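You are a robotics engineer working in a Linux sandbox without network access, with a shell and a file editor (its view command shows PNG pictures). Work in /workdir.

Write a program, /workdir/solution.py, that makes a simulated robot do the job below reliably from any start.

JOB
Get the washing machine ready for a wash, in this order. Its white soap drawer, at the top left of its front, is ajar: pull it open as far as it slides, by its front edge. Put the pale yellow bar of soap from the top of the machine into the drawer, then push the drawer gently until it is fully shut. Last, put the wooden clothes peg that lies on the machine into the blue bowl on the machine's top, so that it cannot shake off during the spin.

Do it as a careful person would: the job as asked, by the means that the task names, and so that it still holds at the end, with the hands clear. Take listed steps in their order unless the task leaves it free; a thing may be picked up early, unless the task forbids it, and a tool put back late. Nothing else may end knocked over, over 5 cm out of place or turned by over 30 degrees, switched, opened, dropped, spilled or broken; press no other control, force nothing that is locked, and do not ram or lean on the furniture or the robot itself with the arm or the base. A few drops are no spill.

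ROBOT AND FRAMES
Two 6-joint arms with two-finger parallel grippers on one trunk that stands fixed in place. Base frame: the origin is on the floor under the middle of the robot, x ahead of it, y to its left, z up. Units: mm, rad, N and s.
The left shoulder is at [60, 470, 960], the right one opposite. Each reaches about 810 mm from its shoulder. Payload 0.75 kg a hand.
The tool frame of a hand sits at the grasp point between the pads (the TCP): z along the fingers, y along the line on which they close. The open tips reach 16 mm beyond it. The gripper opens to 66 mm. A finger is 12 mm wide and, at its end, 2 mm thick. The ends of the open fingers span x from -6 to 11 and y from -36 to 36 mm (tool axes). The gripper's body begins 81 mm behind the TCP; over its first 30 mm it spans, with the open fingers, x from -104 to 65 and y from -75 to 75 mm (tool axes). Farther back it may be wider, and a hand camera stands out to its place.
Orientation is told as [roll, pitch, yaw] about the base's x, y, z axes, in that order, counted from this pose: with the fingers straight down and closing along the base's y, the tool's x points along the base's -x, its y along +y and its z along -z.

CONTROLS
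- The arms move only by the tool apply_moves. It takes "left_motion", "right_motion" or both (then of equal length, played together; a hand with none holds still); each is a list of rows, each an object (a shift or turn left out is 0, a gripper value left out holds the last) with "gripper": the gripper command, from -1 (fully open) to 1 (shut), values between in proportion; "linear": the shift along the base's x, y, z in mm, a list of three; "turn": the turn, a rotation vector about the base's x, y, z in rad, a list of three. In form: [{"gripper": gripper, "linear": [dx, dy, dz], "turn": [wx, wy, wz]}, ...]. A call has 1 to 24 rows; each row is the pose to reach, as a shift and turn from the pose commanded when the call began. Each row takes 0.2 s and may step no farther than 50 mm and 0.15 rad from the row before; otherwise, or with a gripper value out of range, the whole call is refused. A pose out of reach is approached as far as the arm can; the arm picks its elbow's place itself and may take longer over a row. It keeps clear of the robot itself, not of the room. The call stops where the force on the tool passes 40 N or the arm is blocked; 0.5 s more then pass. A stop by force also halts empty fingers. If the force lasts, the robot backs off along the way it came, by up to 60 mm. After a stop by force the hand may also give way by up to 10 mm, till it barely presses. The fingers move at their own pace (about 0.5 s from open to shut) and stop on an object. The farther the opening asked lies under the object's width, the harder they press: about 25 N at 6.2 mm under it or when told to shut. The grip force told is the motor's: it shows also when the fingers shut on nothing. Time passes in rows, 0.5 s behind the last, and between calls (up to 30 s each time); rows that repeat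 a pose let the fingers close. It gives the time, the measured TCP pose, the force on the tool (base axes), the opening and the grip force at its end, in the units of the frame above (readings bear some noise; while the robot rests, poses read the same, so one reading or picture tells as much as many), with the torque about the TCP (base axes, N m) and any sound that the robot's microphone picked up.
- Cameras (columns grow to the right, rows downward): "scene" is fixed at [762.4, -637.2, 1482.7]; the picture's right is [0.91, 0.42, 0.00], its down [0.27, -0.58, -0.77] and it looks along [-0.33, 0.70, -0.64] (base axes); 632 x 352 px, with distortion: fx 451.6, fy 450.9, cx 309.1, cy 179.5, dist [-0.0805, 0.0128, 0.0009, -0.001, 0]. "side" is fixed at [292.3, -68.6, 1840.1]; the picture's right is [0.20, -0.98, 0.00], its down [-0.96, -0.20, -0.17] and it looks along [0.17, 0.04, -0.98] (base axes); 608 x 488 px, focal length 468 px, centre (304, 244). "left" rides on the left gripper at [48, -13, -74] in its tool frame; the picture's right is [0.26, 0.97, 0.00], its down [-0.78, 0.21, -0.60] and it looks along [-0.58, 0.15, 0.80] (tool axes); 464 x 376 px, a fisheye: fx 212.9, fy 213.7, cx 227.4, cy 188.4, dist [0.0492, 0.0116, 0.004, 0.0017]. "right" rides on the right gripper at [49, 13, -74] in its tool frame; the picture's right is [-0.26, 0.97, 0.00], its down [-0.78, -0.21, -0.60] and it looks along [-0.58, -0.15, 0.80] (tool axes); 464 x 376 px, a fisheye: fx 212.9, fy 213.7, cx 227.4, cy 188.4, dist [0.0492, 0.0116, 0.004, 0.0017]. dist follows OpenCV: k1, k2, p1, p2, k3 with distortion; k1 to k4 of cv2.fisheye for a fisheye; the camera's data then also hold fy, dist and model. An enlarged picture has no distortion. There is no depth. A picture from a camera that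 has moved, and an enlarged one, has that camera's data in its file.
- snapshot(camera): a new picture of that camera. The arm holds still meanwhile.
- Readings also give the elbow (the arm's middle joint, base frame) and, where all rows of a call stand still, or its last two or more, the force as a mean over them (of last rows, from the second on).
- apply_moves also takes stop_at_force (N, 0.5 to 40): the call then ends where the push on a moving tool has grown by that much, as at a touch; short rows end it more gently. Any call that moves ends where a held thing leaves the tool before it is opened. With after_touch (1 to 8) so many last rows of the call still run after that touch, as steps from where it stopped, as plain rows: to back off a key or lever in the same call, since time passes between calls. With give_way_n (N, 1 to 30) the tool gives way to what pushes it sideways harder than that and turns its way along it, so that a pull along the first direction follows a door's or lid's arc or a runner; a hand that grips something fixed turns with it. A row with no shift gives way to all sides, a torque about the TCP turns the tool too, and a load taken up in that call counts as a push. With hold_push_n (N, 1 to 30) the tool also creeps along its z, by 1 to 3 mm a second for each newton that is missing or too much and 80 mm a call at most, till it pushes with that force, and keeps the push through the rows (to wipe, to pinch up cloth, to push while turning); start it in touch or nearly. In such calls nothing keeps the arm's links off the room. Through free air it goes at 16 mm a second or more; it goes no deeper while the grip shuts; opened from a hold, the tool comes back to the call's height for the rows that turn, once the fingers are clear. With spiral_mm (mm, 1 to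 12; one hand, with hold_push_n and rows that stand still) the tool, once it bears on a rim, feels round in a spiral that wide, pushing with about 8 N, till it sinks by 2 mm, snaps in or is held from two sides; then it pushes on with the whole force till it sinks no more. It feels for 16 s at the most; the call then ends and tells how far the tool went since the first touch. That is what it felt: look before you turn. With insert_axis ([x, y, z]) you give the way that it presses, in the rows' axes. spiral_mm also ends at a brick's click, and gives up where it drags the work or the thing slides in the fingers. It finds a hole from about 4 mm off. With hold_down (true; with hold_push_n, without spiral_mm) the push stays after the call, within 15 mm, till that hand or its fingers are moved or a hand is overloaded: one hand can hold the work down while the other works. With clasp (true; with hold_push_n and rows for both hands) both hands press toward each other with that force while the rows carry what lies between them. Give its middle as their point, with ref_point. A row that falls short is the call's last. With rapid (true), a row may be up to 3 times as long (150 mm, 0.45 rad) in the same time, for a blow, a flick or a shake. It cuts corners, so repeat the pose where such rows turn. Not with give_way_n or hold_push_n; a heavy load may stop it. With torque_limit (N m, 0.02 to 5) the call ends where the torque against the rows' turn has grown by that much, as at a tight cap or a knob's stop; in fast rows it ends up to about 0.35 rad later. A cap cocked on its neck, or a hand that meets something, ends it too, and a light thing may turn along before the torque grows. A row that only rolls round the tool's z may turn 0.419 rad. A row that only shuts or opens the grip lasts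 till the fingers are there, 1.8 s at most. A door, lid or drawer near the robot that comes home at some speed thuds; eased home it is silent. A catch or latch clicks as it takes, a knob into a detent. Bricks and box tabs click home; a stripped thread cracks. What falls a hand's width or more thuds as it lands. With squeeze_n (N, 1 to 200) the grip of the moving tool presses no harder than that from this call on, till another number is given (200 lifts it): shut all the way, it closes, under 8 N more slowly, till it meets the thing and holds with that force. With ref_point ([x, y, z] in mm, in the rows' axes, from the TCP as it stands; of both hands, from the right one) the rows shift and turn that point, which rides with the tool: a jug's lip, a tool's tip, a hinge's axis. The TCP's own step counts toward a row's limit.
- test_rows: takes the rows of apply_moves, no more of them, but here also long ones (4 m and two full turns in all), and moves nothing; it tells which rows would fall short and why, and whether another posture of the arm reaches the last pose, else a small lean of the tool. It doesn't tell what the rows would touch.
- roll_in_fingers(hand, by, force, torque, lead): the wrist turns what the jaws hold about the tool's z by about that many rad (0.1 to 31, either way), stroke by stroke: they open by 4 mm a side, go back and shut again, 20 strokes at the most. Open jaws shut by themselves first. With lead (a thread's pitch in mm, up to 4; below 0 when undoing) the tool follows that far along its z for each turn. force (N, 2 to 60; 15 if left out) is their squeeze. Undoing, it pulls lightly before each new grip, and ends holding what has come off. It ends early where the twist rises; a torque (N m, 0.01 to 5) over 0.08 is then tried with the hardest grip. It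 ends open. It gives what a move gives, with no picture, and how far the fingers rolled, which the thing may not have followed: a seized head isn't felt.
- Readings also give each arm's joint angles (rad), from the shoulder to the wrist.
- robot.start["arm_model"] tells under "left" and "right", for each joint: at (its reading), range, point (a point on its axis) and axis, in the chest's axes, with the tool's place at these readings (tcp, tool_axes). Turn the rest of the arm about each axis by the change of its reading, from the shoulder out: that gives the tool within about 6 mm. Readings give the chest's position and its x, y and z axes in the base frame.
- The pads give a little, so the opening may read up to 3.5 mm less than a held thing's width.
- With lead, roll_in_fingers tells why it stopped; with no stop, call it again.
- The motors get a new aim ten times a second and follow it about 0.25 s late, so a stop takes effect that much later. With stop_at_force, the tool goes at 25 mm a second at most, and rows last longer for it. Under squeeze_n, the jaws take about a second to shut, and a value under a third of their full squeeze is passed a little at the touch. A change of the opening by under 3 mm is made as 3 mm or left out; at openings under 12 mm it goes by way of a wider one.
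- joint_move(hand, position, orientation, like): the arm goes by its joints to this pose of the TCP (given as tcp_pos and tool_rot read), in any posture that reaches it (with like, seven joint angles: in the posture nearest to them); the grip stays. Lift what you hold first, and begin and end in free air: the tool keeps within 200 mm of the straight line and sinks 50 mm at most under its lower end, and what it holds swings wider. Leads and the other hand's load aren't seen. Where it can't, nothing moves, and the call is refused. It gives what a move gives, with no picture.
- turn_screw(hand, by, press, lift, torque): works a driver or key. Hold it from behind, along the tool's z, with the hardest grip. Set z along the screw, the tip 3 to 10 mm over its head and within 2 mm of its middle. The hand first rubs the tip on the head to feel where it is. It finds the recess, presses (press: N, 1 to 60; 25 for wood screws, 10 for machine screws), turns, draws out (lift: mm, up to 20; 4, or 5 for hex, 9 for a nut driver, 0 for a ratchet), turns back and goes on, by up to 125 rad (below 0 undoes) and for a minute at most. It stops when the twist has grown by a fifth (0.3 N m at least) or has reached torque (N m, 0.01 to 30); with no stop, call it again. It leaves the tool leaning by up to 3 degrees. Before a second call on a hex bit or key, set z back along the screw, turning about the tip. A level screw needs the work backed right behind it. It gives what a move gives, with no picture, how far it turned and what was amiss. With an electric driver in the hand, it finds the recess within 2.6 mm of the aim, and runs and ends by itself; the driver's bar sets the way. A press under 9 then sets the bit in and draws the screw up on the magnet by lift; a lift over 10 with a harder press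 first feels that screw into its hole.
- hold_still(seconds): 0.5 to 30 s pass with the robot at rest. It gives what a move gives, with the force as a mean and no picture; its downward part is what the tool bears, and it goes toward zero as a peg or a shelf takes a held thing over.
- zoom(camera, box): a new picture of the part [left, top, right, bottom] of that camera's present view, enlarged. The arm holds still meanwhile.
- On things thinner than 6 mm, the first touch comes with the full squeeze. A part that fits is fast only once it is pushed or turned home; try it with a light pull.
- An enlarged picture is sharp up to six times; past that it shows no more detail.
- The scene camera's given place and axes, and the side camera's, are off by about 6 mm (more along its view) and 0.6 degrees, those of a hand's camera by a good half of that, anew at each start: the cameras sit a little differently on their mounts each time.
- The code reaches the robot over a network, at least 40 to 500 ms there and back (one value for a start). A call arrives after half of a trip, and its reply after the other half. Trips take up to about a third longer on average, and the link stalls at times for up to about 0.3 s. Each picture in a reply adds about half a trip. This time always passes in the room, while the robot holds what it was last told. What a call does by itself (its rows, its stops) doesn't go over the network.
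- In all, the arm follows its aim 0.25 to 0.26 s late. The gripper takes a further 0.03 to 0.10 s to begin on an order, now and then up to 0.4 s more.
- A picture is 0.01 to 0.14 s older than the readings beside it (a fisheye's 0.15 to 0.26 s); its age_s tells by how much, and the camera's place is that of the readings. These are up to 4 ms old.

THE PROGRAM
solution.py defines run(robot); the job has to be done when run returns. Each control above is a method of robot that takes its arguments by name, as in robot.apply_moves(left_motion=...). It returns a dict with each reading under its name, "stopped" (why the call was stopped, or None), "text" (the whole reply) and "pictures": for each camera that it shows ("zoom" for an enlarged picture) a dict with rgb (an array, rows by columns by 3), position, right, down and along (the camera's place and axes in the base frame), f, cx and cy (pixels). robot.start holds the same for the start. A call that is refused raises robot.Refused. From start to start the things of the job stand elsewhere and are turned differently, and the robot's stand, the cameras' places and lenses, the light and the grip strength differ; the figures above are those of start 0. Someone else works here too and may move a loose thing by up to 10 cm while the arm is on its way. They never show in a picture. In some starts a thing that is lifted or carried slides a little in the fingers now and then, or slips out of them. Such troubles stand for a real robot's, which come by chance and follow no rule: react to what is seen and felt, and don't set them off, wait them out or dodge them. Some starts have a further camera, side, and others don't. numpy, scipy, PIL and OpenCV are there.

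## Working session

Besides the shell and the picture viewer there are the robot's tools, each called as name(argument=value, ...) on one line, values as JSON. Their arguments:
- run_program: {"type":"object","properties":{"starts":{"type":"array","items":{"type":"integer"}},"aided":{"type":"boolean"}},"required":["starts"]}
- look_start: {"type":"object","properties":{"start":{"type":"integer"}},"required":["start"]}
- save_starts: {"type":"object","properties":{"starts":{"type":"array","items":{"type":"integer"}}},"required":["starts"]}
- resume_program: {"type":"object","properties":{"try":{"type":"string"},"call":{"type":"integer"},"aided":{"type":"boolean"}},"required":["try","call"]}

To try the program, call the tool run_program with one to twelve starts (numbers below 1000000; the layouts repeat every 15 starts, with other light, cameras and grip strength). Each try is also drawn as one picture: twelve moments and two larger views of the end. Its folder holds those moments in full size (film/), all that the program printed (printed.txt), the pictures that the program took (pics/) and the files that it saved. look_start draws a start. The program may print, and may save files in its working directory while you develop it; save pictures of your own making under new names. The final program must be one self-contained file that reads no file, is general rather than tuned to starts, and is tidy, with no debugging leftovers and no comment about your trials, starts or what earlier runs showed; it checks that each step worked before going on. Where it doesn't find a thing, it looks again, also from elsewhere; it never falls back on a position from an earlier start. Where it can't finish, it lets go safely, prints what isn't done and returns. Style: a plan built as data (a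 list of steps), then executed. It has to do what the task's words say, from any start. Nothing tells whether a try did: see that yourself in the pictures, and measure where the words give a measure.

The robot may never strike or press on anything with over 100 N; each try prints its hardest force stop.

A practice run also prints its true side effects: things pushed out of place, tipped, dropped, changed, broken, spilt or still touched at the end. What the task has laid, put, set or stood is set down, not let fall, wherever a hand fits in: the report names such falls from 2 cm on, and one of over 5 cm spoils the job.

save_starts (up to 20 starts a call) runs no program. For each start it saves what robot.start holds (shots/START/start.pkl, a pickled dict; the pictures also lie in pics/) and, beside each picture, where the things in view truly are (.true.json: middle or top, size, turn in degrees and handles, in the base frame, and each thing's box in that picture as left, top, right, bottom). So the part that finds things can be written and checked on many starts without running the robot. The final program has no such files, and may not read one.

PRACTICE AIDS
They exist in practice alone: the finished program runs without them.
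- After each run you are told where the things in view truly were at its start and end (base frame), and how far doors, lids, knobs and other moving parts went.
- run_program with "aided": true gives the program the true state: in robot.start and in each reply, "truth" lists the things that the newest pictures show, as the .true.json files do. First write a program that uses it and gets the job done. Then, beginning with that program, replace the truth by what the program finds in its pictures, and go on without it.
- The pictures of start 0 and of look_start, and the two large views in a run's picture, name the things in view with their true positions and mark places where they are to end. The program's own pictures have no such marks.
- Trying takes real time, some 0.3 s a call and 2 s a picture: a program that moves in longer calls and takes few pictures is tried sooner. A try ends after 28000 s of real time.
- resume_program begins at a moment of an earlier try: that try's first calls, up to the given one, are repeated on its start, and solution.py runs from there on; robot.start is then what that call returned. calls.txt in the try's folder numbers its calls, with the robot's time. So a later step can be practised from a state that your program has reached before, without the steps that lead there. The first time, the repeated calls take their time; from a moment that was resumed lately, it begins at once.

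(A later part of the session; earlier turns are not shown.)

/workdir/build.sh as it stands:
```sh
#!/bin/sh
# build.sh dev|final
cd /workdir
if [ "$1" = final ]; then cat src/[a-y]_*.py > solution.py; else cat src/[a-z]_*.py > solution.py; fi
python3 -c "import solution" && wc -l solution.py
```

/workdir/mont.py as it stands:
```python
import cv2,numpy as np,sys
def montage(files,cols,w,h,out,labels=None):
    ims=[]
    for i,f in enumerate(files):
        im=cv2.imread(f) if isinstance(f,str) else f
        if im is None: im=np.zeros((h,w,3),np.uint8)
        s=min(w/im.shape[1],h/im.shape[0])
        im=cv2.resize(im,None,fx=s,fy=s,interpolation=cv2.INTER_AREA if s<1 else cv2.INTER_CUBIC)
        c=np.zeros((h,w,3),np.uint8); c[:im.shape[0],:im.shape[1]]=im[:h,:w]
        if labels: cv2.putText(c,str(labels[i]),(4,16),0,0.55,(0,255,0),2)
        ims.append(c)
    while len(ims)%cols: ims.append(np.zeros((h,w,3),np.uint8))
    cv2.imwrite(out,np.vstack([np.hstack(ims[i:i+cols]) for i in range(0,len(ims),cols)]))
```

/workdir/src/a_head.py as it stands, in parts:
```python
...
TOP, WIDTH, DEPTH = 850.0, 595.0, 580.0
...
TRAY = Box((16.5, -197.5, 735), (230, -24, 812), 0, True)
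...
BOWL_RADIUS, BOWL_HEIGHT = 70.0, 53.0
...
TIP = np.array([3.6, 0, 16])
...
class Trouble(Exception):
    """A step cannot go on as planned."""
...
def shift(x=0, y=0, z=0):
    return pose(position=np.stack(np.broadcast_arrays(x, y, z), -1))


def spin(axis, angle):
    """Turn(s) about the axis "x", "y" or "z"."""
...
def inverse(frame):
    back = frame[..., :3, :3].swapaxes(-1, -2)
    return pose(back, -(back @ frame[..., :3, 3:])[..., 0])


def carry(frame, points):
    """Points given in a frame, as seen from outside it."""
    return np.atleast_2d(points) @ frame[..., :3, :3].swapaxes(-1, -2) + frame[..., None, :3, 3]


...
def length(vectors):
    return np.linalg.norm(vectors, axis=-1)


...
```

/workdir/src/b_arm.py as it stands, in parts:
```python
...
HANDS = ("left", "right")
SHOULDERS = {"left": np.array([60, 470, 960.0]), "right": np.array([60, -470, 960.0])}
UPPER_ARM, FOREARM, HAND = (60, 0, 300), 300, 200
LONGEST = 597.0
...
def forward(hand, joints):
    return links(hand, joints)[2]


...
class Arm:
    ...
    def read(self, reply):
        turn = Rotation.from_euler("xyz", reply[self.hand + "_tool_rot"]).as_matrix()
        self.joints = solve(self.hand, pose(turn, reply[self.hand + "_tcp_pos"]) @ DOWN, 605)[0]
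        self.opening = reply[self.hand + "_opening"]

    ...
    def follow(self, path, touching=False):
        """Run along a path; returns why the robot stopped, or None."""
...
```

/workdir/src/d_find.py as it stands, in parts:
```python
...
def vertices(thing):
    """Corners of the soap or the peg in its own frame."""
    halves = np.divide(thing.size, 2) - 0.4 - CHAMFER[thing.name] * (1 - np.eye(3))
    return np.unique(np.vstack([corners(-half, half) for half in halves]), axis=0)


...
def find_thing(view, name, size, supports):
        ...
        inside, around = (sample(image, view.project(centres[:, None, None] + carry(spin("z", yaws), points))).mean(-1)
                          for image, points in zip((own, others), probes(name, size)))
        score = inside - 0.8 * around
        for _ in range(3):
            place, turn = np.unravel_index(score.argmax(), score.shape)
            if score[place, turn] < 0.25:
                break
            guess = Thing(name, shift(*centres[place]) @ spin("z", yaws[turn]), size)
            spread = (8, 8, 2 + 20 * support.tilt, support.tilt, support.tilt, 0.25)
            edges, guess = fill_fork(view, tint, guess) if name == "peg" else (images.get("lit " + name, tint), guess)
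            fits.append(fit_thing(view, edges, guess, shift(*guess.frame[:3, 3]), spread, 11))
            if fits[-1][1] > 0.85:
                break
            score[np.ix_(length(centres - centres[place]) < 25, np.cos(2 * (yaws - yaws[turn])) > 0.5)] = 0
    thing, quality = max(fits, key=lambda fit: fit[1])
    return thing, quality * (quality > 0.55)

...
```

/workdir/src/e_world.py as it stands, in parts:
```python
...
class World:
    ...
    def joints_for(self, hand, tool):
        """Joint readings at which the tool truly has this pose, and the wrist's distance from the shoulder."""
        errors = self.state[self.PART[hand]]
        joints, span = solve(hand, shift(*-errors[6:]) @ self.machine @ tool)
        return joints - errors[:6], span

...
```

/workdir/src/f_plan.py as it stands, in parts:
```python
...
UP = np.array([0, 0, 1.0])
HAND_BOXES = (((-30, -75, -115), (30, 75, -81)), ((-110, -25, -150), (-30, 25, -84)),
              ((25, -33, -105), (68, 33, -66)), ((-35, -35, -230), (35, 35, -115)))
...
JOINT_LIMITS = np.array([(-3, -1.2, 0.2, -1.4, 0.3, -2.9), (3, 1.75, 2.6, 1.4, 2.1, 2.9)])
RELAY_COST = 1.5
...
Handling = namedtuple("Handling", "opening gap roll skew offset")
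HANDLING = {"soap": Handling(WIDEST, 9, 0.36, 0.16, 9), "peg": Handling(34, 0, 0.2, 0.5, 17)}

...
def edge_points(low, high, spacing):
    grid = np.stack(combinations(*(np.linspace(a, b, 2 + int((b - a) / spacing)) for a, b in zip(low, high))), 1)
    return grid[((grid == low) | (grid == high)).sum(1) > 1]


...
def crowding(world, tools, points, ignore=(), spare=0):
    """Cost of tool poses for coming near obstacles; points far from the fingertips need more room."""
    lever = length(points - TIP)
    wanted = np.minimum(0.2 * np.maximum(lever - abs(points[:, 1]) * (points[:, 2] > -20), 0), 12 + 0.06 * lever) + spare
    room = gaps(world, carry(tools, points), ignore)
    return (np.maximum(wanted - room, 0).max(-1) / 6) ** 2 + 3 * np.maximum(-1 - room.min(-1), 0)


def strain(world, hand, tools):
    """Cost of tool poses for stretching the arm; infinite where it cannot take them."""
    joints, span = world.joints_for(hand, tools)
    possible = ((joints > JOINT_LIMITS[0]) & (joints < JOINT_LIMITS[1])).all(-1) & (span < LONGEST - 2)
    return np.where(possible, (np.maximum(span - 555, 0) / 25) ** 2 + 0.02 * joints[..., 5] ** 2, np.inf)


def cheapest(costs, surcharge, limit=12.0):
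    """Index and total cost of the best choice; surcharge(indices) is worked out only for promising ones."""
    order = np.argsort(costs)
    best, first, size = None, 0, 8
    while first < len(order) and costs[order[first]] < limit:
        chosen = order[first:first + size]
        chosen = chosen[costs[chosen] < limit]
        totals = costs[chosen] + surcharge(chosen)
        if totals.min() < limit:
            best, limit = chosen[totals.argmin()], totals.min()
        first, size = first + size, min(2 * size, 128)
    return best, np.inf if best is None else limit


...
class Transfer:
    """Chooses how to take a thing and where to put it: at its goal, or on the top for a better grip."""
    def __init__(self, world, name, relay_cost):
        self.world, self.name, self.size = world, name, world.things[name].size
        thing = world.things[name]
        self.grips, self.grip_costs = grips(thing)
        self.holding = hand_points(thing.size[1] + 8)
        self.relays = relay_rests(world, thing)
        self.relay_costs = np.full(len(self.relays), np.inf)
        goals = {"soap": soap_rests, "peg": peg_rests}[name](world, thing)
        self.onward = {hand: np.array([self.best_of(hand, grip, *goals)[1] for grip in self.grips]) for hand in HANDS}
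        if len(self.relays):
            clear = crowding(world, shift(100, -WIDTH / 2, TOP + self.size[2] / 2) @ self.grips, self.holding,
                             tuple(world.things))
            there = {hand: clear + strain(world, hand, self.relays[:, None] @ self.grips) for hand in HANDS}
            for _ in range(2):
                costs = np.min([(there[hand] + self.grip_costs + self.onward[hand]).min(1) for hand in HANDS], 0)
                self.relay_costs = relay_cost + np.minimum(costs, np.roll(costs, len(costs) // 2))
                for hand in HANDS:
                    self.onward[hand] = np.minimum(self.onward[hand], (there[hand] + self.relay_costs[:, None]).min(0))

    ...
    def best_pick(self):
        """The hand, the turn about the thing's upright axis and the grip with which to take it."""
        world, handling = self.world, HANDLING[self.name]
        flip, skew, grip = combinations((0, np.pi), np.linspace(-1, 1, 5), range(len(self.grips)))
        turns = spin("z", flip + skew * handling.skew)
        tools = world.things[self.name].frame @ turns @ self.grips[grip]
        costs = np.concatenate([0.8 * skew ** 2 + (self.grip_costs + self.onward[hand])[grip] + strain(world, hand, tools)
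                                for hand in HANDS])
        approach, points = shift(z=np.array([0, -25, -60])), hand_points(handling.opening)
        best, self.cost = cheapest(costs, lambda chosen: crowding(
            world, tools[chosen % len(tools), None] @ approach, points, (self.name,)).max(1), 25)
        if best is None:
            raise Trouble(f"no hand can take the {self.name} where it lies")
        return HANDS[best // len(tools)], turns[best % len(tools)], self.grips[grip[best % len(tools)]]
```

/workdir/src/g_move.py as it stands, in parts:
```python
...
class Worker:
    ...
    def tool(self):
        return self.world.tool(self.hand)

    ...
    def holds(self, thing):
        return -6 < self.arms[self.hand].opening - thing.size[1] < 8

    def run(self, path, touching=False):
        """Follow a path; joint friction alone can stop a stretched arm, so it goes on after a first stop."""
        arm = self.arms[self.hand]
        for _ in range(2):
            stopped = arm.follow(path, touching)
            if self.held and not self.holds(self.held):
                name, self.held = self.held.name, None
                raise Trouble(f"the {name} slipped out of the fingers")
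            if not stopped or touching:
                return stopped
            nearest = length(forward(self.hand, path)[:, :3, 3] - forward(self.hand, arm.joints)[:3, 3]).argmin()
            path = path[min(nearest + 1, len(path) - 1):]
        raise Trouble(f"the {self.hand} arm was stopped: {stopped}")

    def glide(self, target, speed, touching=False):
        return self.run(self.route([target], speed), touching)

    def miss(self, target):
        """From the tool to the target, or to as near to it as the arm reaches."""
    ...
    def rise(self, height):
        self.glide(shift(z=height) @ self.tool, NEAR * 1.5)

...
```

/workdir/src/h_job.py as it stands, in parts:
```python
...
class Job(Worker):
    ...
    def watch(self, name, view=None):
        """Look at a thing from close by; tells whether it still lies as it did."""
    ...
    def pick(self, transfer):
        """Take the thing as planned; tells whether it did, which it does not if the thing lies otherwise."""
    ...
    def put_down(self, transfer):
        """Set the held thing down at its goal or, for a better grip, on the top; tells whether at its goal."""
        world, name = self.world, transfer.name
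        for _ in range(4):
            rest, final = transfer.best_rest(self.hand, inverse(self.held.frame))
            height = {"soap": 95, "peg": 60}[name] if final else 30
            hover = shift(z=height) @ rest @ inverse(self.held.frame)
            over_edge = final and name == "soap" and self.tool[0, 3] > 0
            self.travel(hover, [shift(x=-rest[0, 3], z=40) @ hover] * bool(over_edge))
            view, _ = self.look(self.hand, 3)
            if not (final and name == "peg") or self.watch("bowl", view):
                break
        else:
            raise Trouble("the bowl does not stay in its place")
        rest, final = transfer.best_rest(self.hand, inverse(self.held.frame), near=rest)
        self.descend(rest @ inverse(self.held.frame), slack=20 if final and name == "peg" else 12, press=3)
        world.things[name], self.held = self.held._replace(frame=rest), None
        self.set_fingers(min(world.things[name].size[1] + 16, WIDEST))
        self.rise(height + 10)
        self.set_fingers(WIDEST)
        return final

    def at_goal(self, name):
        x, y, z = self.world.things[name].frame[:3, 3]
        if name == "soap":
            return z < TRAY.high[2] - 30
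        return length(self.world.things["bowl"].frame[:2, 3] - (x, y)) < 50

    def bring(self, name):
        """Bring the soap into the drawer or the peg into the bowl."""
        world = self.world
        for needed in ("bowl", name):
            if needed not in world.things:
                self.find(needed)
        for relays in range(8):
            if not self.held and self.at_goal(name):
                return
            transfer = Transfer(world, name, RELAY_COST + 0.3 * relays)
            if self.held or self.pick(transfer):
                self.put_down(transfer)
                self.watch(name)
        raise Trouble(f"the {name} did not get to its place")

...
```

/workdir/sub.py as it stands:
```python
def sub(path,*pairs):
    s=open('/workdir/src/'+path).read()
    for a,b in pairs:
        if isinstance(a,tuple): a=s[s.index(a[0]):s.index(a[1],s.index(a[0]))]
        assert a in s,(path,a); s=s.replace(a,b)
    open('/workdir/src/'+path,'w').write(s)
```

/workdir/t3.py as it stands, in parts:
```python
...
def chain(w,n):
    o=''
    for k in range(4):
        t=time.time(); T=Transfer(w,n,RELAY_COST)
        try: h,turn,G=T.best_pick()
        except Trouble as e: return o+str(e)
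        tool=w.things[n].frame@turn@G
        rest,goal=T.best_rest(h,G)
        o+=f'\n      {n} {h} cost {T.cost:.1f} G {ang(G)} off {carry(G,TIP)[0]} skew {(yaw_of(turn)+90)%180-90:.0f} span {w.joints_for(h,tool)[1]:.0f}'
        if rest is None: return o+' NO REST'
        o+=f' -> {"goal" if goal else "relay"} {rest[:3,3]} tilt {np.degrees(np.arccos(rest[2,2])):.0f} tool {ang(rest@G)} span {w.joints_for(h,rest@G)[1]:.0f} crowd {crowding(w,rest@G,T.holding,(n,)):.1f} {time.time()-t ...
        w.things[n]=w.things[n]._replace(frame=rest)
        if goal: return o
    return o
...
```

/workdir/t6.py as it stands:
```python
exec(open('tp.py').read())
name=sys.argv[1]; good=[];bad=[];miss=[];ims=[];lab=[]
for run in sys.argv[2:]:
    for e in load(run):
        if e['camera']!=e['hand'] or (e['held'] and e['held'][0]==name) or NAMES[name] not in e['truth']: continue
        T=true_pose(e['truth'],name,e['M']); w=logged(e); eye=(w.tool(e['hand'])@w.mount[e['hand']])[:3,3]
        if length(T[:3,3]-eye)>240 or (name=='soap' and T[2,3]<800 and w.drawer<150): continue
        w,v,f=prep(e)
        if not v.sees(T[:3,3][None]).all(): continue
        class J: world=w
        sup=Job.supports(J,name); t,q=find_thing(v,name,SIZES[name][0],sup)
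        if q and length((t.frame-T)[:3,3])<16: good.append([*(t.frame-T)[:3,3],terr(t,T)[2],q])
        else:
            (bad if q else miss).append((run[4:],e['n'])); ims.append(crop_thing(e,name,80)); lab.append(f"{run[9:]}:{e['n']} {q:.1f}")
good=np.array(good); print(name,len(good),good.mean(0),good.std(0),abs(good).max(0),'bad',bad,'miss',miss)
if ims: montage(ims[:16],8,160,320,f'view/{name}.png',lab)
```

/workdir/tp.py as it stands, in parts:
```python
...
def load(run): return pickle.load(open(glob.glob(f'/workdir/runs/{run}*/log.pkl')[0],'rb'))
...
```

```bash
cd /workdir; ./dv 017_start4 92 107 'look (scene|side)' | cut -c1-130; ./dv 017_start4 147 158 | cut -c1-130; python3 - <<'EOF'
exec(open('tp.py').read())
L=load('017_start4'); S=[e for e in L if e['n'] in (117,134,150,153,154,155,156) and e['camera']=='right'][:4]
ims=[np.ascontiguousarray(e['picture']['rgb'][40:300,90:370,::-1]) for e in S]
montage(ims,4,392,364,'view/a.png',[str(e['n']) for e in S])
EOF
grep -h -B3 "grip 0 -> 1" runs/01[347]*/dev.txt | grep -E "grip|T F" | sed 's/  */ /g' | cut -c1-110 | paste - - | head -20
```

```text
[92] look left 34/40 sl 0/0 ch [-0.4 -0. -1.] [-0. 0. -0.1] d 0.0/-0.0
[92] spot peg 1 [80.7, -130.3, 852.5]), (72.0, 13.0, 10.0), 'err [-1.3 1.2 -2.5] 1 tilt 0')
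[92] PICK peg left cost 8.0 turn 180 y0.00 l0.60 r0.00 [0. 0. -2.2]
[93] grip 66.0 -> 66.0
[94] travel left [49.3 -97.2 923.3] y-0.81 l0.60 r0.00 miss [-0.1 -0.5 2.6] span 452
[95] look left 70/78 sl 0/0 ch [-0. 2.4 -0.7] [0.2 -0.1 0.] d 0.0/-0.0
[95] spot peg 1 [79.3, -130.6, 854.7]), (72.0, 13.0, 10.0), 'err [-2.7 0.9 -0.3] 0 tilt 0')
[96] grip 34 -> 33.8
[97] glide l [62. -112.2 895.8] miss [-0.9 0. -1.1] F [-11.2 7.1 2.3]
[98] look left 69/80 sl 0/0 ch [-3. -0.1 0.] [-0.1 0.2 0.1] d 0.0/-0.0
[98] spot peg 1 [82.7, -130.6, 853.9]), (72.0, 13.0, 10.0), 'err [0.7 0.9 -1.1] 1 tilt 0')
[99] glide l [71.6 -119. 881.5] miss [0.3 0.5 -1.2] F [-10.5 7.2 3.5]
[100] glide l [78.5 -126.2 862.9] miss [-0.7 -1. -3.8] T F [-16.9 10.2 4.3]
[101] grip 0 -> 11.1
[102] glide l [80.4 -125.9 897.] miss [1.1 -0.9 2.4] F [-1. 2.2 -8.9]
[103] look left 106/106 sl 0/0 ch [3.2 -0.1 -1.3] [0.1 -0.4 -0.] d 0.0/-0.0
[103] held y0.00 l0.60 r0.00 [0. 0. -2.2] err [-2.4 0.1 -0.3] -0 tilt 1
[103] REST False [45. -255. 855.] tilt 0 y-1.57 l0.60 r0.00
[104] travel left [45. -248.9 898.] y-1.57 l0.60 r0.00 miss [0.7 -0.5 -1.2] span 569
[105] look left 36/46 sl 0/0 ch [1.5 0.2 -0.2] [-0. -0.3 -0.1] d 0.0/-0.0
[105] held y0.00 l0.60 r0.00 [0. 0. -2.2] err [-2.2 -0.1 0.4] -0 tilt 1
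[105] REST False [45. -255. 855.] tilt 0 y-1.57 l0.60 r0.00
[106] glide l [45. -248.9 883.7] miss [1. 0.3 4.3] F [-18.6 13.5 1.5]
[107] glide l [45. -248.9 865.] miss [-2.1 0.4 -3.8] T F [-1.4 1.3 6.]
[147] look right 46/63 sl 9/11 ch [0.2 0.1 0.3] [-0. -0.1 0.] d 0.3/-0.0
[147] spot peg 1 [85.1, -241.9, 852.4]), (72.0, 13.0, 10.0), 'err [2.1 1.6 -2.6] -1 tilt 0')
[148] grip 34 -> 33.5
[149] glide r [42.9 -265.8 889.8] miss [0.3 -0. 0.1] F [-13.5 -17.2 1.4]
[150] look right 32/43 sl 9/11 ch [-0.1 0.1 0.2] [0.1 0.1 -0.] d 0.3/-0.0
[150] spot peg 1 [84.3, -243.1, 853.]), (72.0, 13.0, 10.0), 'err [1.3 0.4 -2.] -1 tilt 0')
[151] glide r [52.8 -261.3 877.5] miss [-1.1 -0.5 -1.4] F [-15. -18.8 2.4]
[152] glide r [62.4 -255.7 861.5] miss [-1. -3. -6.6] T F [-17.9 -22.1 5.6]
[153] grip 0 -> 11.1
[154] glide r [66.4 -255.2 897.9] miss [0.8 -0.1 2.2] F [-1. -1.7 -9.6]
[155] look right NOFIT d 0.3/-0.0
[155] held y0.00 l0.75 r0.00 [-17. 0. -1.7] err [3.6 3.9 0.3] -0 tilt 1
[155] REST True [121.9 -381.8 874.] tilt 17 y0.70 l0.45 r0.00
[156] travel right [106.2 -395. 953.4] y0.70 l0.45 r0.00 miss [-0.1 -0.3 -2.1] span 556
[157] look right 74/77 sl 12/14 ch [1.3 -1. 0.5] [0. -0.2 -0.3] d 1.9/-0.0
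[157] held y0.00 l0.75 r0.00 [-17. 0. -1.7] err [2.7 6.1 -1.2] 0 tilt 17
[157] spot bowl 1 [118.2, -380.4, 878.8]), , 'err [-2.8 1.1 1.8] -34 tilt 0')
[157] REST True [118.2 -380.4 874.] tilt 17 y0.70 l0.45 r0.00
[158] glide r [102.5 -393.5 952.1] miss [1.4 0.1 2.] F [25.1 16.5 2.7]
[92 t183] glide r [ 56.3 -183.4 858.4] miss [ -0.9 -2.3 -11.4] T F [-17.8 -21.5 6.7]	[93 t185] grip 0 -> 11.1
[117 t237] glide r [ 45.1 -274.5 862.9] miss [-1.4 1. -3.8] T F [-19.3 -11.2 6.5]	[118 t238] grip 0 -> 11.2
[139 t269] glide r [ 38.4 -311.3 863.3] miss [-0.8 2.1 -2.4] T F [-15.9 -8.9 5.3]	[140 t270] grip 0 -> 11.2
[110 t259] glide l [ 217.5 -108.3 863.4] miss [ 1.2 -0.1 -2.8] T F [11.3 -4.7 13.9]	[111 t260] grip 0 -> 11.2
[144 t326] glide r [ 48.9 -71.9 862.1] miss [-0.8 0.2 -4. ] T F [-12.7 -16.1 6.6]	[145 t327] grip 0 -> 10.8
[299 t551] glide r [ 29.8 -248.7 861.6] miss [-0.5 -1.7 -2.8] T F [-18.8 -17.7 1.7]	[300 t552] grip 0 -> 11.0
[173 t392] glide r [ 44.8 -242.9 861.7] miss [-2.6 -3.5 -5.5] T F [-6.5 -5.9 3.8]	[174 t394] grip 0 -> 11.2
[99 t214] glide r [ 45.1 -276.2 862.7] miss [-1.2 0.4 -4.5] T F [-20.3 -11.2 5.6]	[100 t216] grip 0 -> 11.2
[101 t194] glide r [ 124.1 -312.6 864. ] miss [ 0.5 -0.9 -5.8] T F [-20.2 -14.4 4.9]	[102 t195] grip 0 -> 11.1
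[100 t196] glide l [ 78.5 -126.2 862.9] miss [-0.7 -1. -3.8] T F [-16.9 10.2 4.3]	[101 t198] grip 0 -> 11.1
[120 t234] glide r [ 38.4 -267.3 861.5] miss [ -3. -0.2 -11.3] T F [-17.3 -18.4 7.1]	[121 t236] grip 0 -> 1.4
[136 t258] glide r [ 47.5 -261.9 861.8] miss [-1.8 -1.5 -7.9] T F [-13.5 -16.5 5.8]	[137 t259] grip 0 -> 1.7
[152 t280] glide r [ 62.4 -255.7 861.5] miss [-1. -3. -6.6] T F [-17.9 -22.1 5.6]	[153 t282] grip 0 -> 11.1
[98 t183] glide r [ 38.3 -235.3 863.3] miss [-0.8 -0.5 -2.3] T F [-15.6 -13.8 1.6]	[99 t184] grip 0 -> 11.2
[103 t201] glide r [ 38.7 -318.4 861.4] miss [-0.3 0.7 -6. ] T F [14.7 10.1 17.7]	[104 t203] grip 0 -> 11.0
[98 t220] glide r [ 152.2 -323.1 862.6] miss [ 1.9 0.8 -3.9] T F [-18.5 -9.3 7.9]	[99 t222] grip 0 -> 11.0
```

View /workdir/view/a.png

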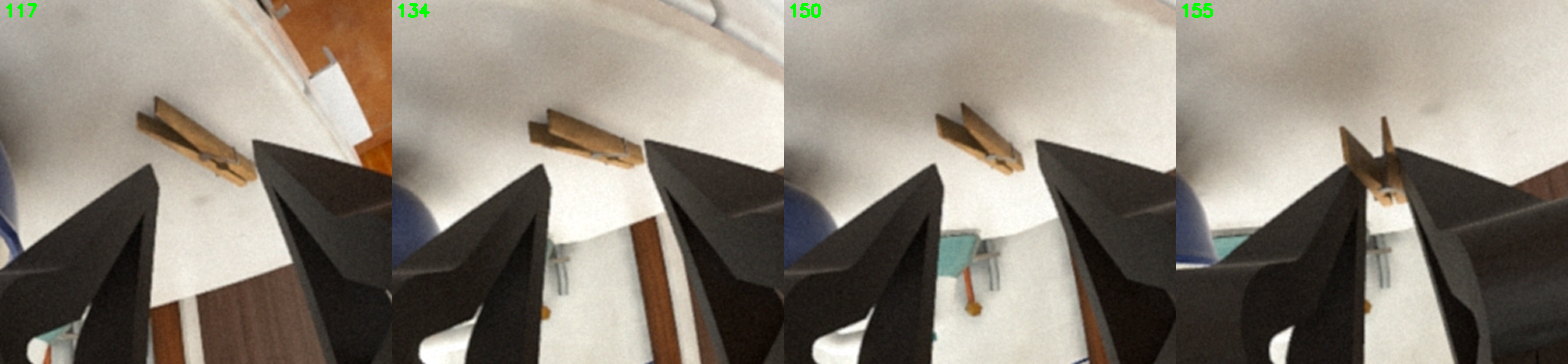

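```bash
cd /workdir; ./dv 017_start9 30 70 'look (scene|side)' | cut -c1-130; grep -n "STOP" runs/017_start9/dev.txt | cut -c1-120
```

```text
[31] travel right [57. -245.3 944.1] y3.02 l-0.15 r-0.18 miss [-2.3 -1. 0.5] span 563
[32] look right 101/104 sl 34/36 ch [2.8 -4.1 3.3] [0.3 0.3 0.4] d 200.0/200.0
[32] spot soap 1 [64.1, -230.7, 865.]), S, 'err [-4.9 -1.2 -2.] 1 tilt 0')
[33] glide r [61.3 -239.5 909.3] miss [2.1 -0.4 2.9] F [-13.7 -8.1 -1.7]
[34] look right 99/102 sl 36/38 ch [0.3 -0.4 -0.7] [0.1 0. 0.1] d 200.0/200.0
[34] spot soap 1 [63.8, -230.7, 865.2]), S, 'err [-5.2 -1.2 -1.8] 0 tilt 0')
[35] glide r [64. -236.5 891.9] miss [-1. 0.6 -2.9] F [-18. -12.3 -0.3]
[36] glide r [66.6 -233.9 876.4] miss [1.2 0.6 1.4] F [2.8 1.7 6.]
[37] grip 0 -> 49.4
[38] glide r [65.8 -233.7 904.8] miss [0.6 -0.3 1.4] F [-2.6 -3.1 -10.8]
[39] look right 56/57 sl 32/33 ch [-0.2 -0.2 -0.1] [0. 0. 0.2] d 200.0/200.0
[39] held y0.00 l-0.14 r-0.05 [-9. -0.4 -9.] err [-5.7 -1.1 -1.6] -1 tilt 8
[39] REST True [-110. -68.3 756.1] tilt 0 y-1.57 l-0.14 r-0.05
[40] STOP  22 (right hand): the held thing left the tool; the commanded pose is now the measured one [] {}
[40] ### put the soap into the drawer: the soap slipped out of the fingers
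[41] grip 66.0 -> 66.0
[43] look right 105/123 sl 1/5 ch [-0.8 -1.2 0.9] [-0.1 0.1 -0.3] d 199.9/200.0
[44] look left 40/64 sl 25/42 ch [0.4 1.4 -2.] [0.5 0.2 0.3] d 199.9/200.0
[45] spot soap 4 [50.6, -202.9, 864.6]), S, 'err [-4.4 -0.4 -2.4] -0 tilt 0')
[45] PICK soap right cost 2.4 turn 180 y0.00 l-0.15 r0.18 [-9. 0. -3.8]
[47] travel right [39.5 -215.7 944.] y-1.15 l-0.15 r0.18 miss [1.6 2.3 3.5] span 570
[48] look right 94/115 sl 11/12 ch [-2.3 0.1 -1.7] [0.6 0.4 -0.] d 199.9/200.0
[48] spot soap 1 [51.9, -201.6, 867.4]), S, 'err [-3.1 0.9 0.4] -0 tilt 0')
[49] glide r [44.5 -206.9 911.7] miss [-0. -1.6 1.7] F [-20.4 -16.3 -2.4]
[50] look right 98/124 sl 1/8 ch [-0.3 -0.5 -0.3] [0.3 -0.2 -0.] d 199.9/200.0
[50] spot soap 1 [51.9, -201.5, 866.8]), S, 'err [-3.1 1. -0.2] -0 tilt 0')
[51] glide r [46.3 -203.2 894.] miss [1.5 -0.2 2.6] F [-5.9 -5.7 3.6]
[52] glide r [48. -199.8 878.1] miss [-1.8 -0.9 -2.3] F [-20.6 -17.1 -1.1]
[53] grip 0 -> 49.2
[54] glide r [50.7 -197.5 910.9] miss [0.4 -0.4 3.5] F [-2.2 -2.3 -10.2]
[55] look right 66/86 sl 1/6 ch [0.2 -0. 0.1] [0.1 -0.2 -0.] d 199.9/200.0
[55] held y0.00 l-0.15 r0.03 [-9.8 0.3 -4.4] err [-2.8 0.6 -1.5] 0 tilt 9
[55] REST True [-110. -68.3 756.1] tilt 0 y-1.57 l-0.15 r0.03
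[56] STOP  15 (right hand): the force on the tool passed its limit at 40 N (the readings are from after the stop); the commanded p
[57] travel right [-110.2 -64.5 862.] y-1.57 l-0.15 r0.03 miss [-0.2 1.8 12.2] span 576
[58] look right 92/122 sl 32/50 ch [2. 3.2 2.7] [0.3 -0.1 0.1] d 199.4/200.0
[58] held y0.00 l-0.18 r0.04 [-9.8 0.9 -5.1] err [-3.3 0.2 -2.7] 0 tilt 1
[58] REST True [-110. -68.3 756.1] tilt 0 y-1.57 l-0.18 r0.04
[59] glide r [-109.8 -64.9 844.2] miss [0.4 0.8 2.2] F [14.2 23.5 -3.2]
[60] glide r [-109.8 -64.9 823.] miss [-2. 0.6 -0.6] F [3.1 4.8 4.6]
[61] glide r [-109.8 -64.9 804.1] miss [1.5 0.2 0.7] F [3.2 4.3 2.8]
[62] glide r [-109.8 -64.9 785.1] miss [1.9 0.8 0.] F [-0.8 1.4 3.6]
[63] glide r [-109.8 -64.9 763.1] miss [1.2 -0.4 -2.6] T F [-12.5 -21. 8.6]
[64] grip 66.0 -> 66.0
[65] glide r [-111.3 -65.4 865.5] miss [-1.8 -3.5 -2.7] F [-2.4 -1.9 -9.3]
[66] look right 92/121 sl 39/48 ch [0. 0.1 0.2] [-0.2 -0.1 -0.] d 199.4/200.0
[66] spot soap 1 [-109.5, -68.4, 755.8]), S, 'err [-2.5 -0.9 -2.2] 0 tilt 0')
[66] ### done: put the soap into the drawer
[68] travel right [-172.6 -471.8 1164.5] y0.75 l0.60 r0.00 miss [1.1 1.3 0.3] span 404
[69] travel left [-225.5 -107. 936.3] y-0.00 l0.35 r0.00 miss [-2. -0.1 0.6] span 501
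[70] look left 139/148 sl 80/81 ch [-2.7 -4.8 0.7] [-0.8 0.6 -0.6] d 199.2/200.0
47:[40 t93] STOP stopped in row 22 (right hand): the held thing left the tool; the commanded pose is now the measured on
69:[56 t126] STOP stopped in row 15 (right hand): the force on the tool passed its limit at 40 N (the readings are from 
```

```bash
cd /workdir; python3 - <<'EOF'
from sub import sub
sub('f_plan.py',
 ("Handling(34, 0, 0.2, 0.5, 17)","Handling(46, 0, 0.2, 0.4, 15)"),
 ('''        turns = spin("z", flip + skew * handling.skew)
''','''        tips = shift(x=carry(self.grips, TIP)[grip, 0, 0])
        turns = spin("z", flip) @ tips @ spin("z", skew * handling.skew) @ inverse(tips)
'''),
 (('def strain(','def cheapest('),'''def strain(world, hand, tools):
    """Cost of tool poses, and of the way up from them, for stretching the arm; infinite where it cannot take them."""
    joints, span = world.joints_for(hand, tools)
    possible = ((joints > JOINT_LIMITS[0]) & (joints < JOINT_LIMITS[1])).all(-1) & (span < LONGEST - 2)
    wrist = tools[..., 2, 3] - HAND * tools[..., 2, 2] - SHOULDERS[hand][2]
    span = span + 40 * np.maximum(wrist + 20, 0) / span
    cost = (np.maximum(span - 560, 0) / 25) ** 2 + (np.maximum(span - 580, 0) / 8) ** 2 + 0.02 * joints[..., 5] ** 2
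    return np.where(possible, cost, np.inf)


'''))
sub('d_find.py',("spread = (8, 8, 2 + 20 * support.tilt,","spread = (8, 8, (2 if name == \"soap\" else 0.7) + 20 * support.tilt,"))
sub('g_move.py',(('    def run(self','    def glide('),'''    def run(self, path, touching=False):
        """Follow a path; joint friction alone can stop a stretched arm, so it goes on while it makes headway."""
        arm, stops = self.arms[self.hand], 0
        while True:
            before = self.tool[:3, 3]
            stopped = arm.follow(path, touching)
            if self.held and not self.holds(self.held):
                name, self.held = self.held.name, None
                raise Trouble(f"the {name} slipped out of the fingers")
            if touching or not stopped:
                return arm.follow(path[-1:]) if stops else stopped
            stops += 1
            if stops > 4 or (stops > 1 and length(self.tool[:3, 3] - before) < 2):
                raise Trouble(f"the {self.hand} arm was stopped by force")
            nearest = length(forward(self.hand, path)[:, :3, 3] - forward(self.hand, arm.joints)[:3, 3]).argmin()
            path = path[min(nearest + 1, len(path) - 1):]

'''))
sub('h_job.py',
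 ('''            height = {"soap": 95, "peg": 60}[name] if final else 30
''','''            rim = {"soap": TRAY.high[2], "peg": TOP + BOWL_HEIGHT}[name] if final else TOP
            height = max(rim + 21 - carry(rest, vertices(self.held))[:, 2].min(), 30)
'''),
 ('slack=20 if final and name == "peg" else 12, press=3)','-UP, *((20, 0) if final and name == "peg" else (12, 3)))'),
 ("self.rise(height + 10)","self.rise(height + 5)"))
EOF
./build.sh dev; python3 t6.py peg 013_start6 014_start0 014_start1 014_start3 014_start5 017_start0 017_start2 017_start4 017_start7 017_start8 017_start9;  python3 t6.py bowl 017_start0 017_start2 017_start4 017_start7 017_start8 017_start9; (python3 t3.py 0 2; python3 t3.py 4 5; python3 t3.py 12 13;  python3 t3.py 14 15 ) | grep -v pu
```

```text
1548 solution.py
peg 66 [-2.3  0.5 -0.3 -0.4  0.9] [2.5 2.6 1.4 0.8 0.1] [ 6.4  6.3 10.   2.3  1. ] bad [] miss [('start6', 85), ('start0', 125), ('start3', 42), ('start4', 31), ('start4', 50), ('start8', 43)]
bowl 17 [-2.2  0.3  0.3  0.   0.9] [2.4 2.8 0.7 0.  0.1] [4.3 6.3 1.3 0.  1. ] bad [] miss [('start4', 131), ('start4', 134), ('start4', 150), ('start4', 155)]
      soap left cost 3.5 G y0.00 l0.75 r0.00 off [ 0.   0.  -5.2] skew 0 span 562 -> relay [ 45.  -45.  867.5] tilt 0 tool y-0.79 l0.75 r-0.00 span 472 crowd 0.0 3s
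      soap left cost 1.6 G y0.00 l0.30 r0.00 off [ 9.   0.  -7.1] skew 0 span 570 -> goal [-110.   -68.3  761.6] tilt 11 tool y-1.57 l0.10 r0.00 span 500 crowd 0.1 2s
      peg right cost 5.8 G y0.00 l0.75 r0.00 off [-15.    0.   -1.7] skew 0 span 529 -> goal [ 165.3 -264.2  887.4] tilt 0 tool y0.70 l0.75 r-0.00 span 574 crowd 1.2 1s
      soap left cost 2.1 G y0.00 l0.45 r0.00 off [ 0.   0.  -6.4] skew 0 span 557 -> relay [ 70.  -45.  867.5] tilt 0 tool y-1.57 l0.45 r0.00 span 438 crowd 0.0 3s
      soap left cost 0.5 G y0.00 l-0.00 r0.00 off [ 0.   0.  -8.5] skew 0 span 534 -> goal [-92.  -68.3 756.1] tilt 0 tool y-1.57 l-0.00 r0.00 span 565 crowd 0.4 4s
      peg left cost 7.4 G y0.00 l0.45 r0.00 off [ 0.   0.  -2.9] skew 0 span 531 -> relay [ 45. -45. 855.] tilt 0 tool y-2.75 l0.45 r0.00 span 496 crowd 0.0 1s
      peg right cost 5.7 G y0.00 l0.75 r0.00 off [-15.    0.   -1.7] skew 0 span 513 -> goal [ 113.2 -288.5  887.3] tilt 0 tool y0.00 l0.75 r0.00 span 574 crowd 1.2 1s
      soap left cost 2.3 G y0.00 l0.75 r0.00 off [ 0.   0.  -5.2] skew 0 span 544 -> relay [ 70.  -45.  867.5] tilt 0 tool y-0.79 l0.75 r-0.00 span 406 crowd 0.0 3s
      soap left cost 0.4 G y0.00 l-0.00 r0.00 off [ 0.   0.  -8.5] skew 0 span 552 -> goal [-110.   -68.3  756.1] tilt 0 tool y-1.57 l-0.00 r0.00 span 404 crowd 0.4 2s
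      peg left cost 3.1 G y0.00 l0.60 r0.00 off [-15.    0.   -2.2] skew 0 span 472 -> relay [  45. -255.  855.] tilt 0 tool y-1.57 l0.60 r0.00 span 560 crowd 0.0 1s
      peg left cost 3.0 G y0.00 l0.75 r0.00 off [ 0.   0.  -1.7] skew 0 span 552 -> relay [  45. -255.  855.] tilt 0 tool y-1.57 l0.75 r0.00 span 552 crowd 0.0 1s
      peg left cost 3.0 G y0.00 l0.75 r0.00 off [ 0.   0.  -1.7] skew 0 span 552 -> relay [  45. -255.  855.] tilt 0 tool y-1.57 l0.75 r0.00 span 552 crowd 0.0 1s
      peg left cost 3.0 G y0.00 l0.75 r0.00 off [ 0.   0.  -1.7] skew 0 span 552 -> relay [  45. -255.  855.] tilt 0 tool y-1.57 l0.75 r0.00 span 552 crowd 0.0 1s
      soap left cost 2.2 G y0.00 l0.60 r0.00 off [ 0.   0.  -5.7] skew 0 span 543 -> relay [ 70.  -45.  867.5] tilt 0 tool y-1.57 l0.60 r0.00 span 407 crowd 0.0 4s
      soap left cost 0.5 G y0.00 l-0.00 r0.00 off [ 0.   0.  -8.5] skew 0 span 534 -> goal [-92.  -68.3 756.1] tilt 0 tool y-1.57 l-0.00 r0.00 span 565 crowd 0.4 4s
      peg right cost 7.1 G y0.00 l0.90 r0.00 off [ 0.   0.  -1.2] skew 11 span 534 -> goal [ 104.7 -357.8  887.3] tilt 0 tool y0.00 l0.90 r0.00 span 571 crowd 2.2 1s
      soap left cost 0.4 G y0.00 l-0.00 r0.00 off [ 0.   0.  -8.5] skew 0 span 536 -> goal [-92.  -68.3 756.1] tilt 0 tool y-1.57 l-0.00 r0.00 span 504 crowd 0.4 3s
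      peg left cost 5.2 G y0.00 l0.75 r0.00 off [-15.    0.   -1.7] skew 0 span 529 -> goal [ 151.7 -279.7  887.5] tilt 0 tool y-1.40 l0.75 r0.00 span 563 crowd 1.1 1s
```

```bash
cd /workdir; python3 - <<'EOF'
from sub import sub
sub('f_plan.py',
 ('''            there = {hand: clear + strain(world, hand, self.relays[:, None] @ self.grips) for hand in HANDS}
''','''            tools = self.relays[:, None] @ self.grips
            there = {hand: clear + strain(world, hand, tools) for hand in HANDS}
            fair, body = np.minimum(*there.values()) < 4, np.vstack([edge_points(*box, 55) for box in HAND_BOXES])
            crowded = np.full(fair.shape, np.inf)
            crowded[fair] = np.concatenate([crowding(world, part, body, (name, "furniture"))
                                            for part in np.array_split(tools[fair], 20)])
            there = {hand: there[hand] + crowded for hand in HANDS}
'''))
sub('h_job.py',(('        for relays in range(8):','        raise Trouble(f"the {name} did not get'),'''        relay_cost = RELAY_COST
        for _ in range(8):
            if not self.held and self.at_goal(name):
                return
            transfer = Transfer(world, name, relay_cost)
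            if self.held or self.pick(transfer):
                self.put_down(transfer)
                self.watch(name)
                relay_cost += 0.8
'''))
EOF
sed -i 's/T=Transfer(w,n,RELAY_COST)/T=Transfer(w,n,RELAY_COST+.8*k)/' t3.py
(python3 t3.py 0 8 > o1.txt &  python3 t3.py 8 15 > o2.txt; wait); cat o1.txt o2.txt | grep -v push | sed 's/ off \[[^]]*\]//; s/G y0.00//; s/  */ /g; s/ pull.*//' | cut -c1-150
```

```text
0
 soap left cost 3.5 l0.75 r0.00 skew 0 span 562 -> relay [ 45. -45. 867.5] tilt 0 tool y-0.79 l0.75 r-0.00 span 472 crowd 0.0 3s
 soap left cost 1.6 l0.30 r0.00 skew 0 span 570 -> goal [-110. -68.3 761.6] tilt 11 tool y-1.57 l0.10 r0.00 span 500 crowd 0.1 3s
 peg right cost 5.8 l0.75 r0.00 skew 0 span 529 -> goal [ 165.3 -264.2 887.4] tilt 0 tool y0.70 l0.75 r-0.00 span 574 crowd 1.2 1s
1
 soap left cost 2.1 l0.45 r0.00 skew 0 span 557 -> relay [ 70. -45. 867.5] tilt 0 tool y-1.57 l0.45 r0.00 span 438 crowd 0.0 4s
 soap left cost 0.5 l-0.00 r0.00 skew 0 span 534 -> goal [-92. -68.3 756.1] tilt 0 tool y-1.57 l-0.00 r0.00 span 565 crowd 0.4 4s
 peg left cost 7.4 l0.45 r0.00 skew 0 span 531 -> relay [ 45. -45. 855.] tilt 0 tool y-2.75 l0.45 r0.00 span 496 crowd 0.0 2s
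 peg right cost 5.7 l0.75 r0.00 skew 0 span 513 -> goal [ 113.2 -288.5 887.3] tilt 0 tool y0.00 l0.75 r0.00 span 574 crowd 1.2 2s
2
 soap left cost 2.2 l0.60 r0.00 skew 0 span 555 -> relay [ 45. -45. 867.5] tilt 0 tool y-0.39 l0.60 r-0.00 span 432 crowd 0.0 3s
 soap left cost 0.5 l-0.00 r0.00 skew 0 span 556 -> goal [-110. -68.3 756.1] tilt 0 tool y-1.57 l-0.00 r0.00 span 439 crowd 0.4 3s
 peg right cost 1.5 l-0.45 r0.00 skew -11 span 561 -> goal [ 112. -458.5 874. ] tilt 17 tool y2.79 l-0.15 r0.00 span 546 crowd 0.0 2s
3
 soap left cost 3.3 G y-0.00 l0.75 r-0.18 skew 0 span 553 -> relay [ 45. -45. 867.5] tilt 0 tool y-0.79 l0.75 r-0.18 span 441 crowd 0.0 3s
 soap left cost 0.9 l0.15 r0.00 skew 0 span 553 -> goal [-110. -68.3 761.6] tilt 11 tool y-1.57 l-0.05 r0.00 span 485 crowd 0.3 3s
 peg right cost 0.6 l-0.30 r0.00 skew 0 span 559 -> goal [ 151. -479.5 864.6] tilt 0 tool y-2.09 l-0.30 r0.00 span 543 crowd 0.3 2s
4
 soap left cost 2.3 l0.75 r0.00 skew 0 span 544 -> relay [ 70. -45. 867.5] tilt 0 tool y-0.79 l0.75 r-0.00 span 406 crowd 0.0 3s
 soap left cost 0.4 l-0.00 r0.00 skew 0 span 552 -> goal [-110. -68.3 756.1] tilt 0 tool y-1.57 l-0.00 r0.00 span 404 crowd 0.4 3s
 peg left cost 3.4 l0.60 r0.00 skew 0 span 472 -> relay [ 45. -255. 855.] tilt 0 tool y0.00 l0.60 r0.00 span 561 crowd 0.0 2s
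 peg right cost 1.4 l0.75 r0.00 skew 11 span 544 -> goal [ 121. -381.5 874. ] tilt 17 tool y0.70 l0.45 r0.00 span 543 crowd 0.0 2s
5
 soap right cost 4.6 l0.75 r0.18 skew 0 span 561 -> relay [ 45. -75. 867.5] tilt 0 tool y0.79 l0.75 r0.18 span 570 crowd 0.0 3s
 soap left cost 1.5 l-0.00 r0.18 skew 0 span 561 -> goal [-110. -68.3 758.8] tilt 9 tool y-1.57 l-0.00 r0.03 span 473 crowd 0.3 3s
 peg right cost 0.8 l0.45 r0.00 skew 0 span 549 -> goal [ 79.3 -444.2 872.4] tilt 17 tool y0.35 l0.15 r0.00 span 508 crowd 0.0 2s
6
 soap left cost 1.2 l0.30 r0.00 skew 0 span 558 -> goal [-110. -68.3 761.6] tilt 11 tool y-1.57 l0.10 r0.00 span 429 crowd 0.1 3s
 peg right cost 1.3 l0.75 r0.00 skew 0 span 564 -> goal [ 125. -357.5 874. ] tilt 17 tool y0.70 l0.45 r0.00 span 533 crowd 0.0 2s
7
 soap left cost 4.0 l0.90 r0.00 skew 0 span 560 -> relay [ 45. -45. 867.5] tilt 0 tool y-1.18 l0.90 r0.00 span 428 crowd 0.0 3s
 soap left cost 1.0 l0.15 r0.00 skew 0 span 556 -> goal [-110. -68.3 761.6] tilt 11 tool y-1.57 l-0.05 r0.00 span 485 crowd 0.3 3s
 peg right cost 0.6 l0.30 r0.00 skew 0 span 550 -> goal [ 160. -448.5 864.6] tilt 0 tool y0.35 l0.30 r0.00 span 547 crowd 0.6 2s
8
 soap left cost 3.3 l-0.00 r0.36 skew 0 span 564 -> goal [-92. -68.3 758.8] tilt 9 tool y-1.57 l-0.00 r0.21 span 461 crowd 0.5 3s
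 peg right cost 4.8 l-0.00 r0.00 skew 0 span 556 -> goal [ 236.3 -321.2 891.3] tilt 52 tool y0.35 l0.90 r0.00 span 569 crowd 0.1 1s
9
 soap right cost 2.7 G y-0.00 l-0.15 r-0.18 skew 0 span 561 -> goal [-110. -68.3 758.8] tilt 9 tool y-1.55 l-0.15 r-0.03 span 579 crowd 0.4 3s
 peg right cost 0.7 l-0.30 r0.00 skew -11 span 549 -> goal [ 128. -509.5 864.6] tilt 0 tool y1.75 l-0.30 r-0.00 span 552 crowd 0.3 2s
10
 soap right cost 4.4 l0.75 r0.18 skew 0 span 494 -> relay [ 45. -75. 867.5] tilt 0 tool y0.79 l0.75 r0.18 span 570 crowd 0.0 3s
 soap left cost 1.5 l-0.00 r0.18 skew 0 span 561 -> goal [-110. -68.3 758.8] tilt 9 tool y-1.57 l-0.00 r0.03 span 473 crowd 0.3 3s
 peg right cost 0.1 l0.15 r0.00 skew 0 span 540 -> goal [ 120. -507.5 864.6] tilt 0 tool y0.35 l0.15 r0.00 span 526 crowd 0.0 2s
11
 soap left cost 5.8 l0.90 r0.00 skew 5 span 576 -> relay [ 45. -45. 867.5] tilt 0 tool y-1.18 l0.90 r0.00 span 473 crowd 0.0 3s
 soap left cost 2.0 l-0.30 r0.00 skew 0 span 564 -> goal [-110. -68.3 764.1] tilt 17 tool y-1.57 l-0.00 r0.00 span 512 crowd 0.1 3s
 peg right cost 1.1 l0.75 r0.00 skew 0 span 521 -> goal [ 169. -533.5 874. ] tilt 17 tool y0.00 l0.45 r0.00 span 555 crowd 0.2 2s
12
 soap left cost 2.2 l0.60 r0.00 skew 0 span 543 -> relay [ 70. -45. 867.5] tilt 0 tool y-1.57 l0.60 r0.00 span 407 crowd 0.0 4s
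 soap left cost 0.5 l-0.00 r0.00 skew 0 span 534 -> goal [-92. -68.3 756.1] tilt 0 tool y-1.57 l-0.00 r0.00 span 565 crowd 0.4 4s
 peg right cost 7.1 l0.90 r0.00 skew 11 span 534 -> goal [ 104.7 -357.8 887.3] tilt 0 tool y0.00 l0.90 r0.00 span 571 crowd 2.2 1s
13
 soap right cost 3.9 l0.75 r0.00 skew 0 span 511 -> relay [ 45. -135. 867.5] tilt 0 tool y0.79 l0.75 r-0.00 span 564 crowd 0.0 3s
 soap left cost 1.8 l-0.00 r0.18 skew 0 span 568 -> goal [-110. -68.3 758.8] tilt 9 tool y-1.57 l-0.00 r0.03 span 434 crowd 0.3 3s
 peg right cost 3.6 l0.60 r0.00 skew 0 span 486 -> goal [ 239. -457.5 877.3] tilt 0 tool y0.35 l0.60 r-0.00 span 574 crowd 1.4 2s
14
 soap left cost 0.4 l-0.00 r0.00 skew 0 span 536 -> goal [-92. -68.3 756.1] tilt 0 tool y-1.57 l-0.00 r0.00 span 504 crowd 0.4 3s
 peg left cost 5.2 l0.75 r0.00 skew 0 span 529 -> goal [ 151.7 -279.7 887.5] tilt 0 tool y-1.40 l0.75 r0.00 span 563 crowd 1.1 2s
```

```bash
cd /workdir; ./build.sh dev
```

```text
1556 solution.py
```

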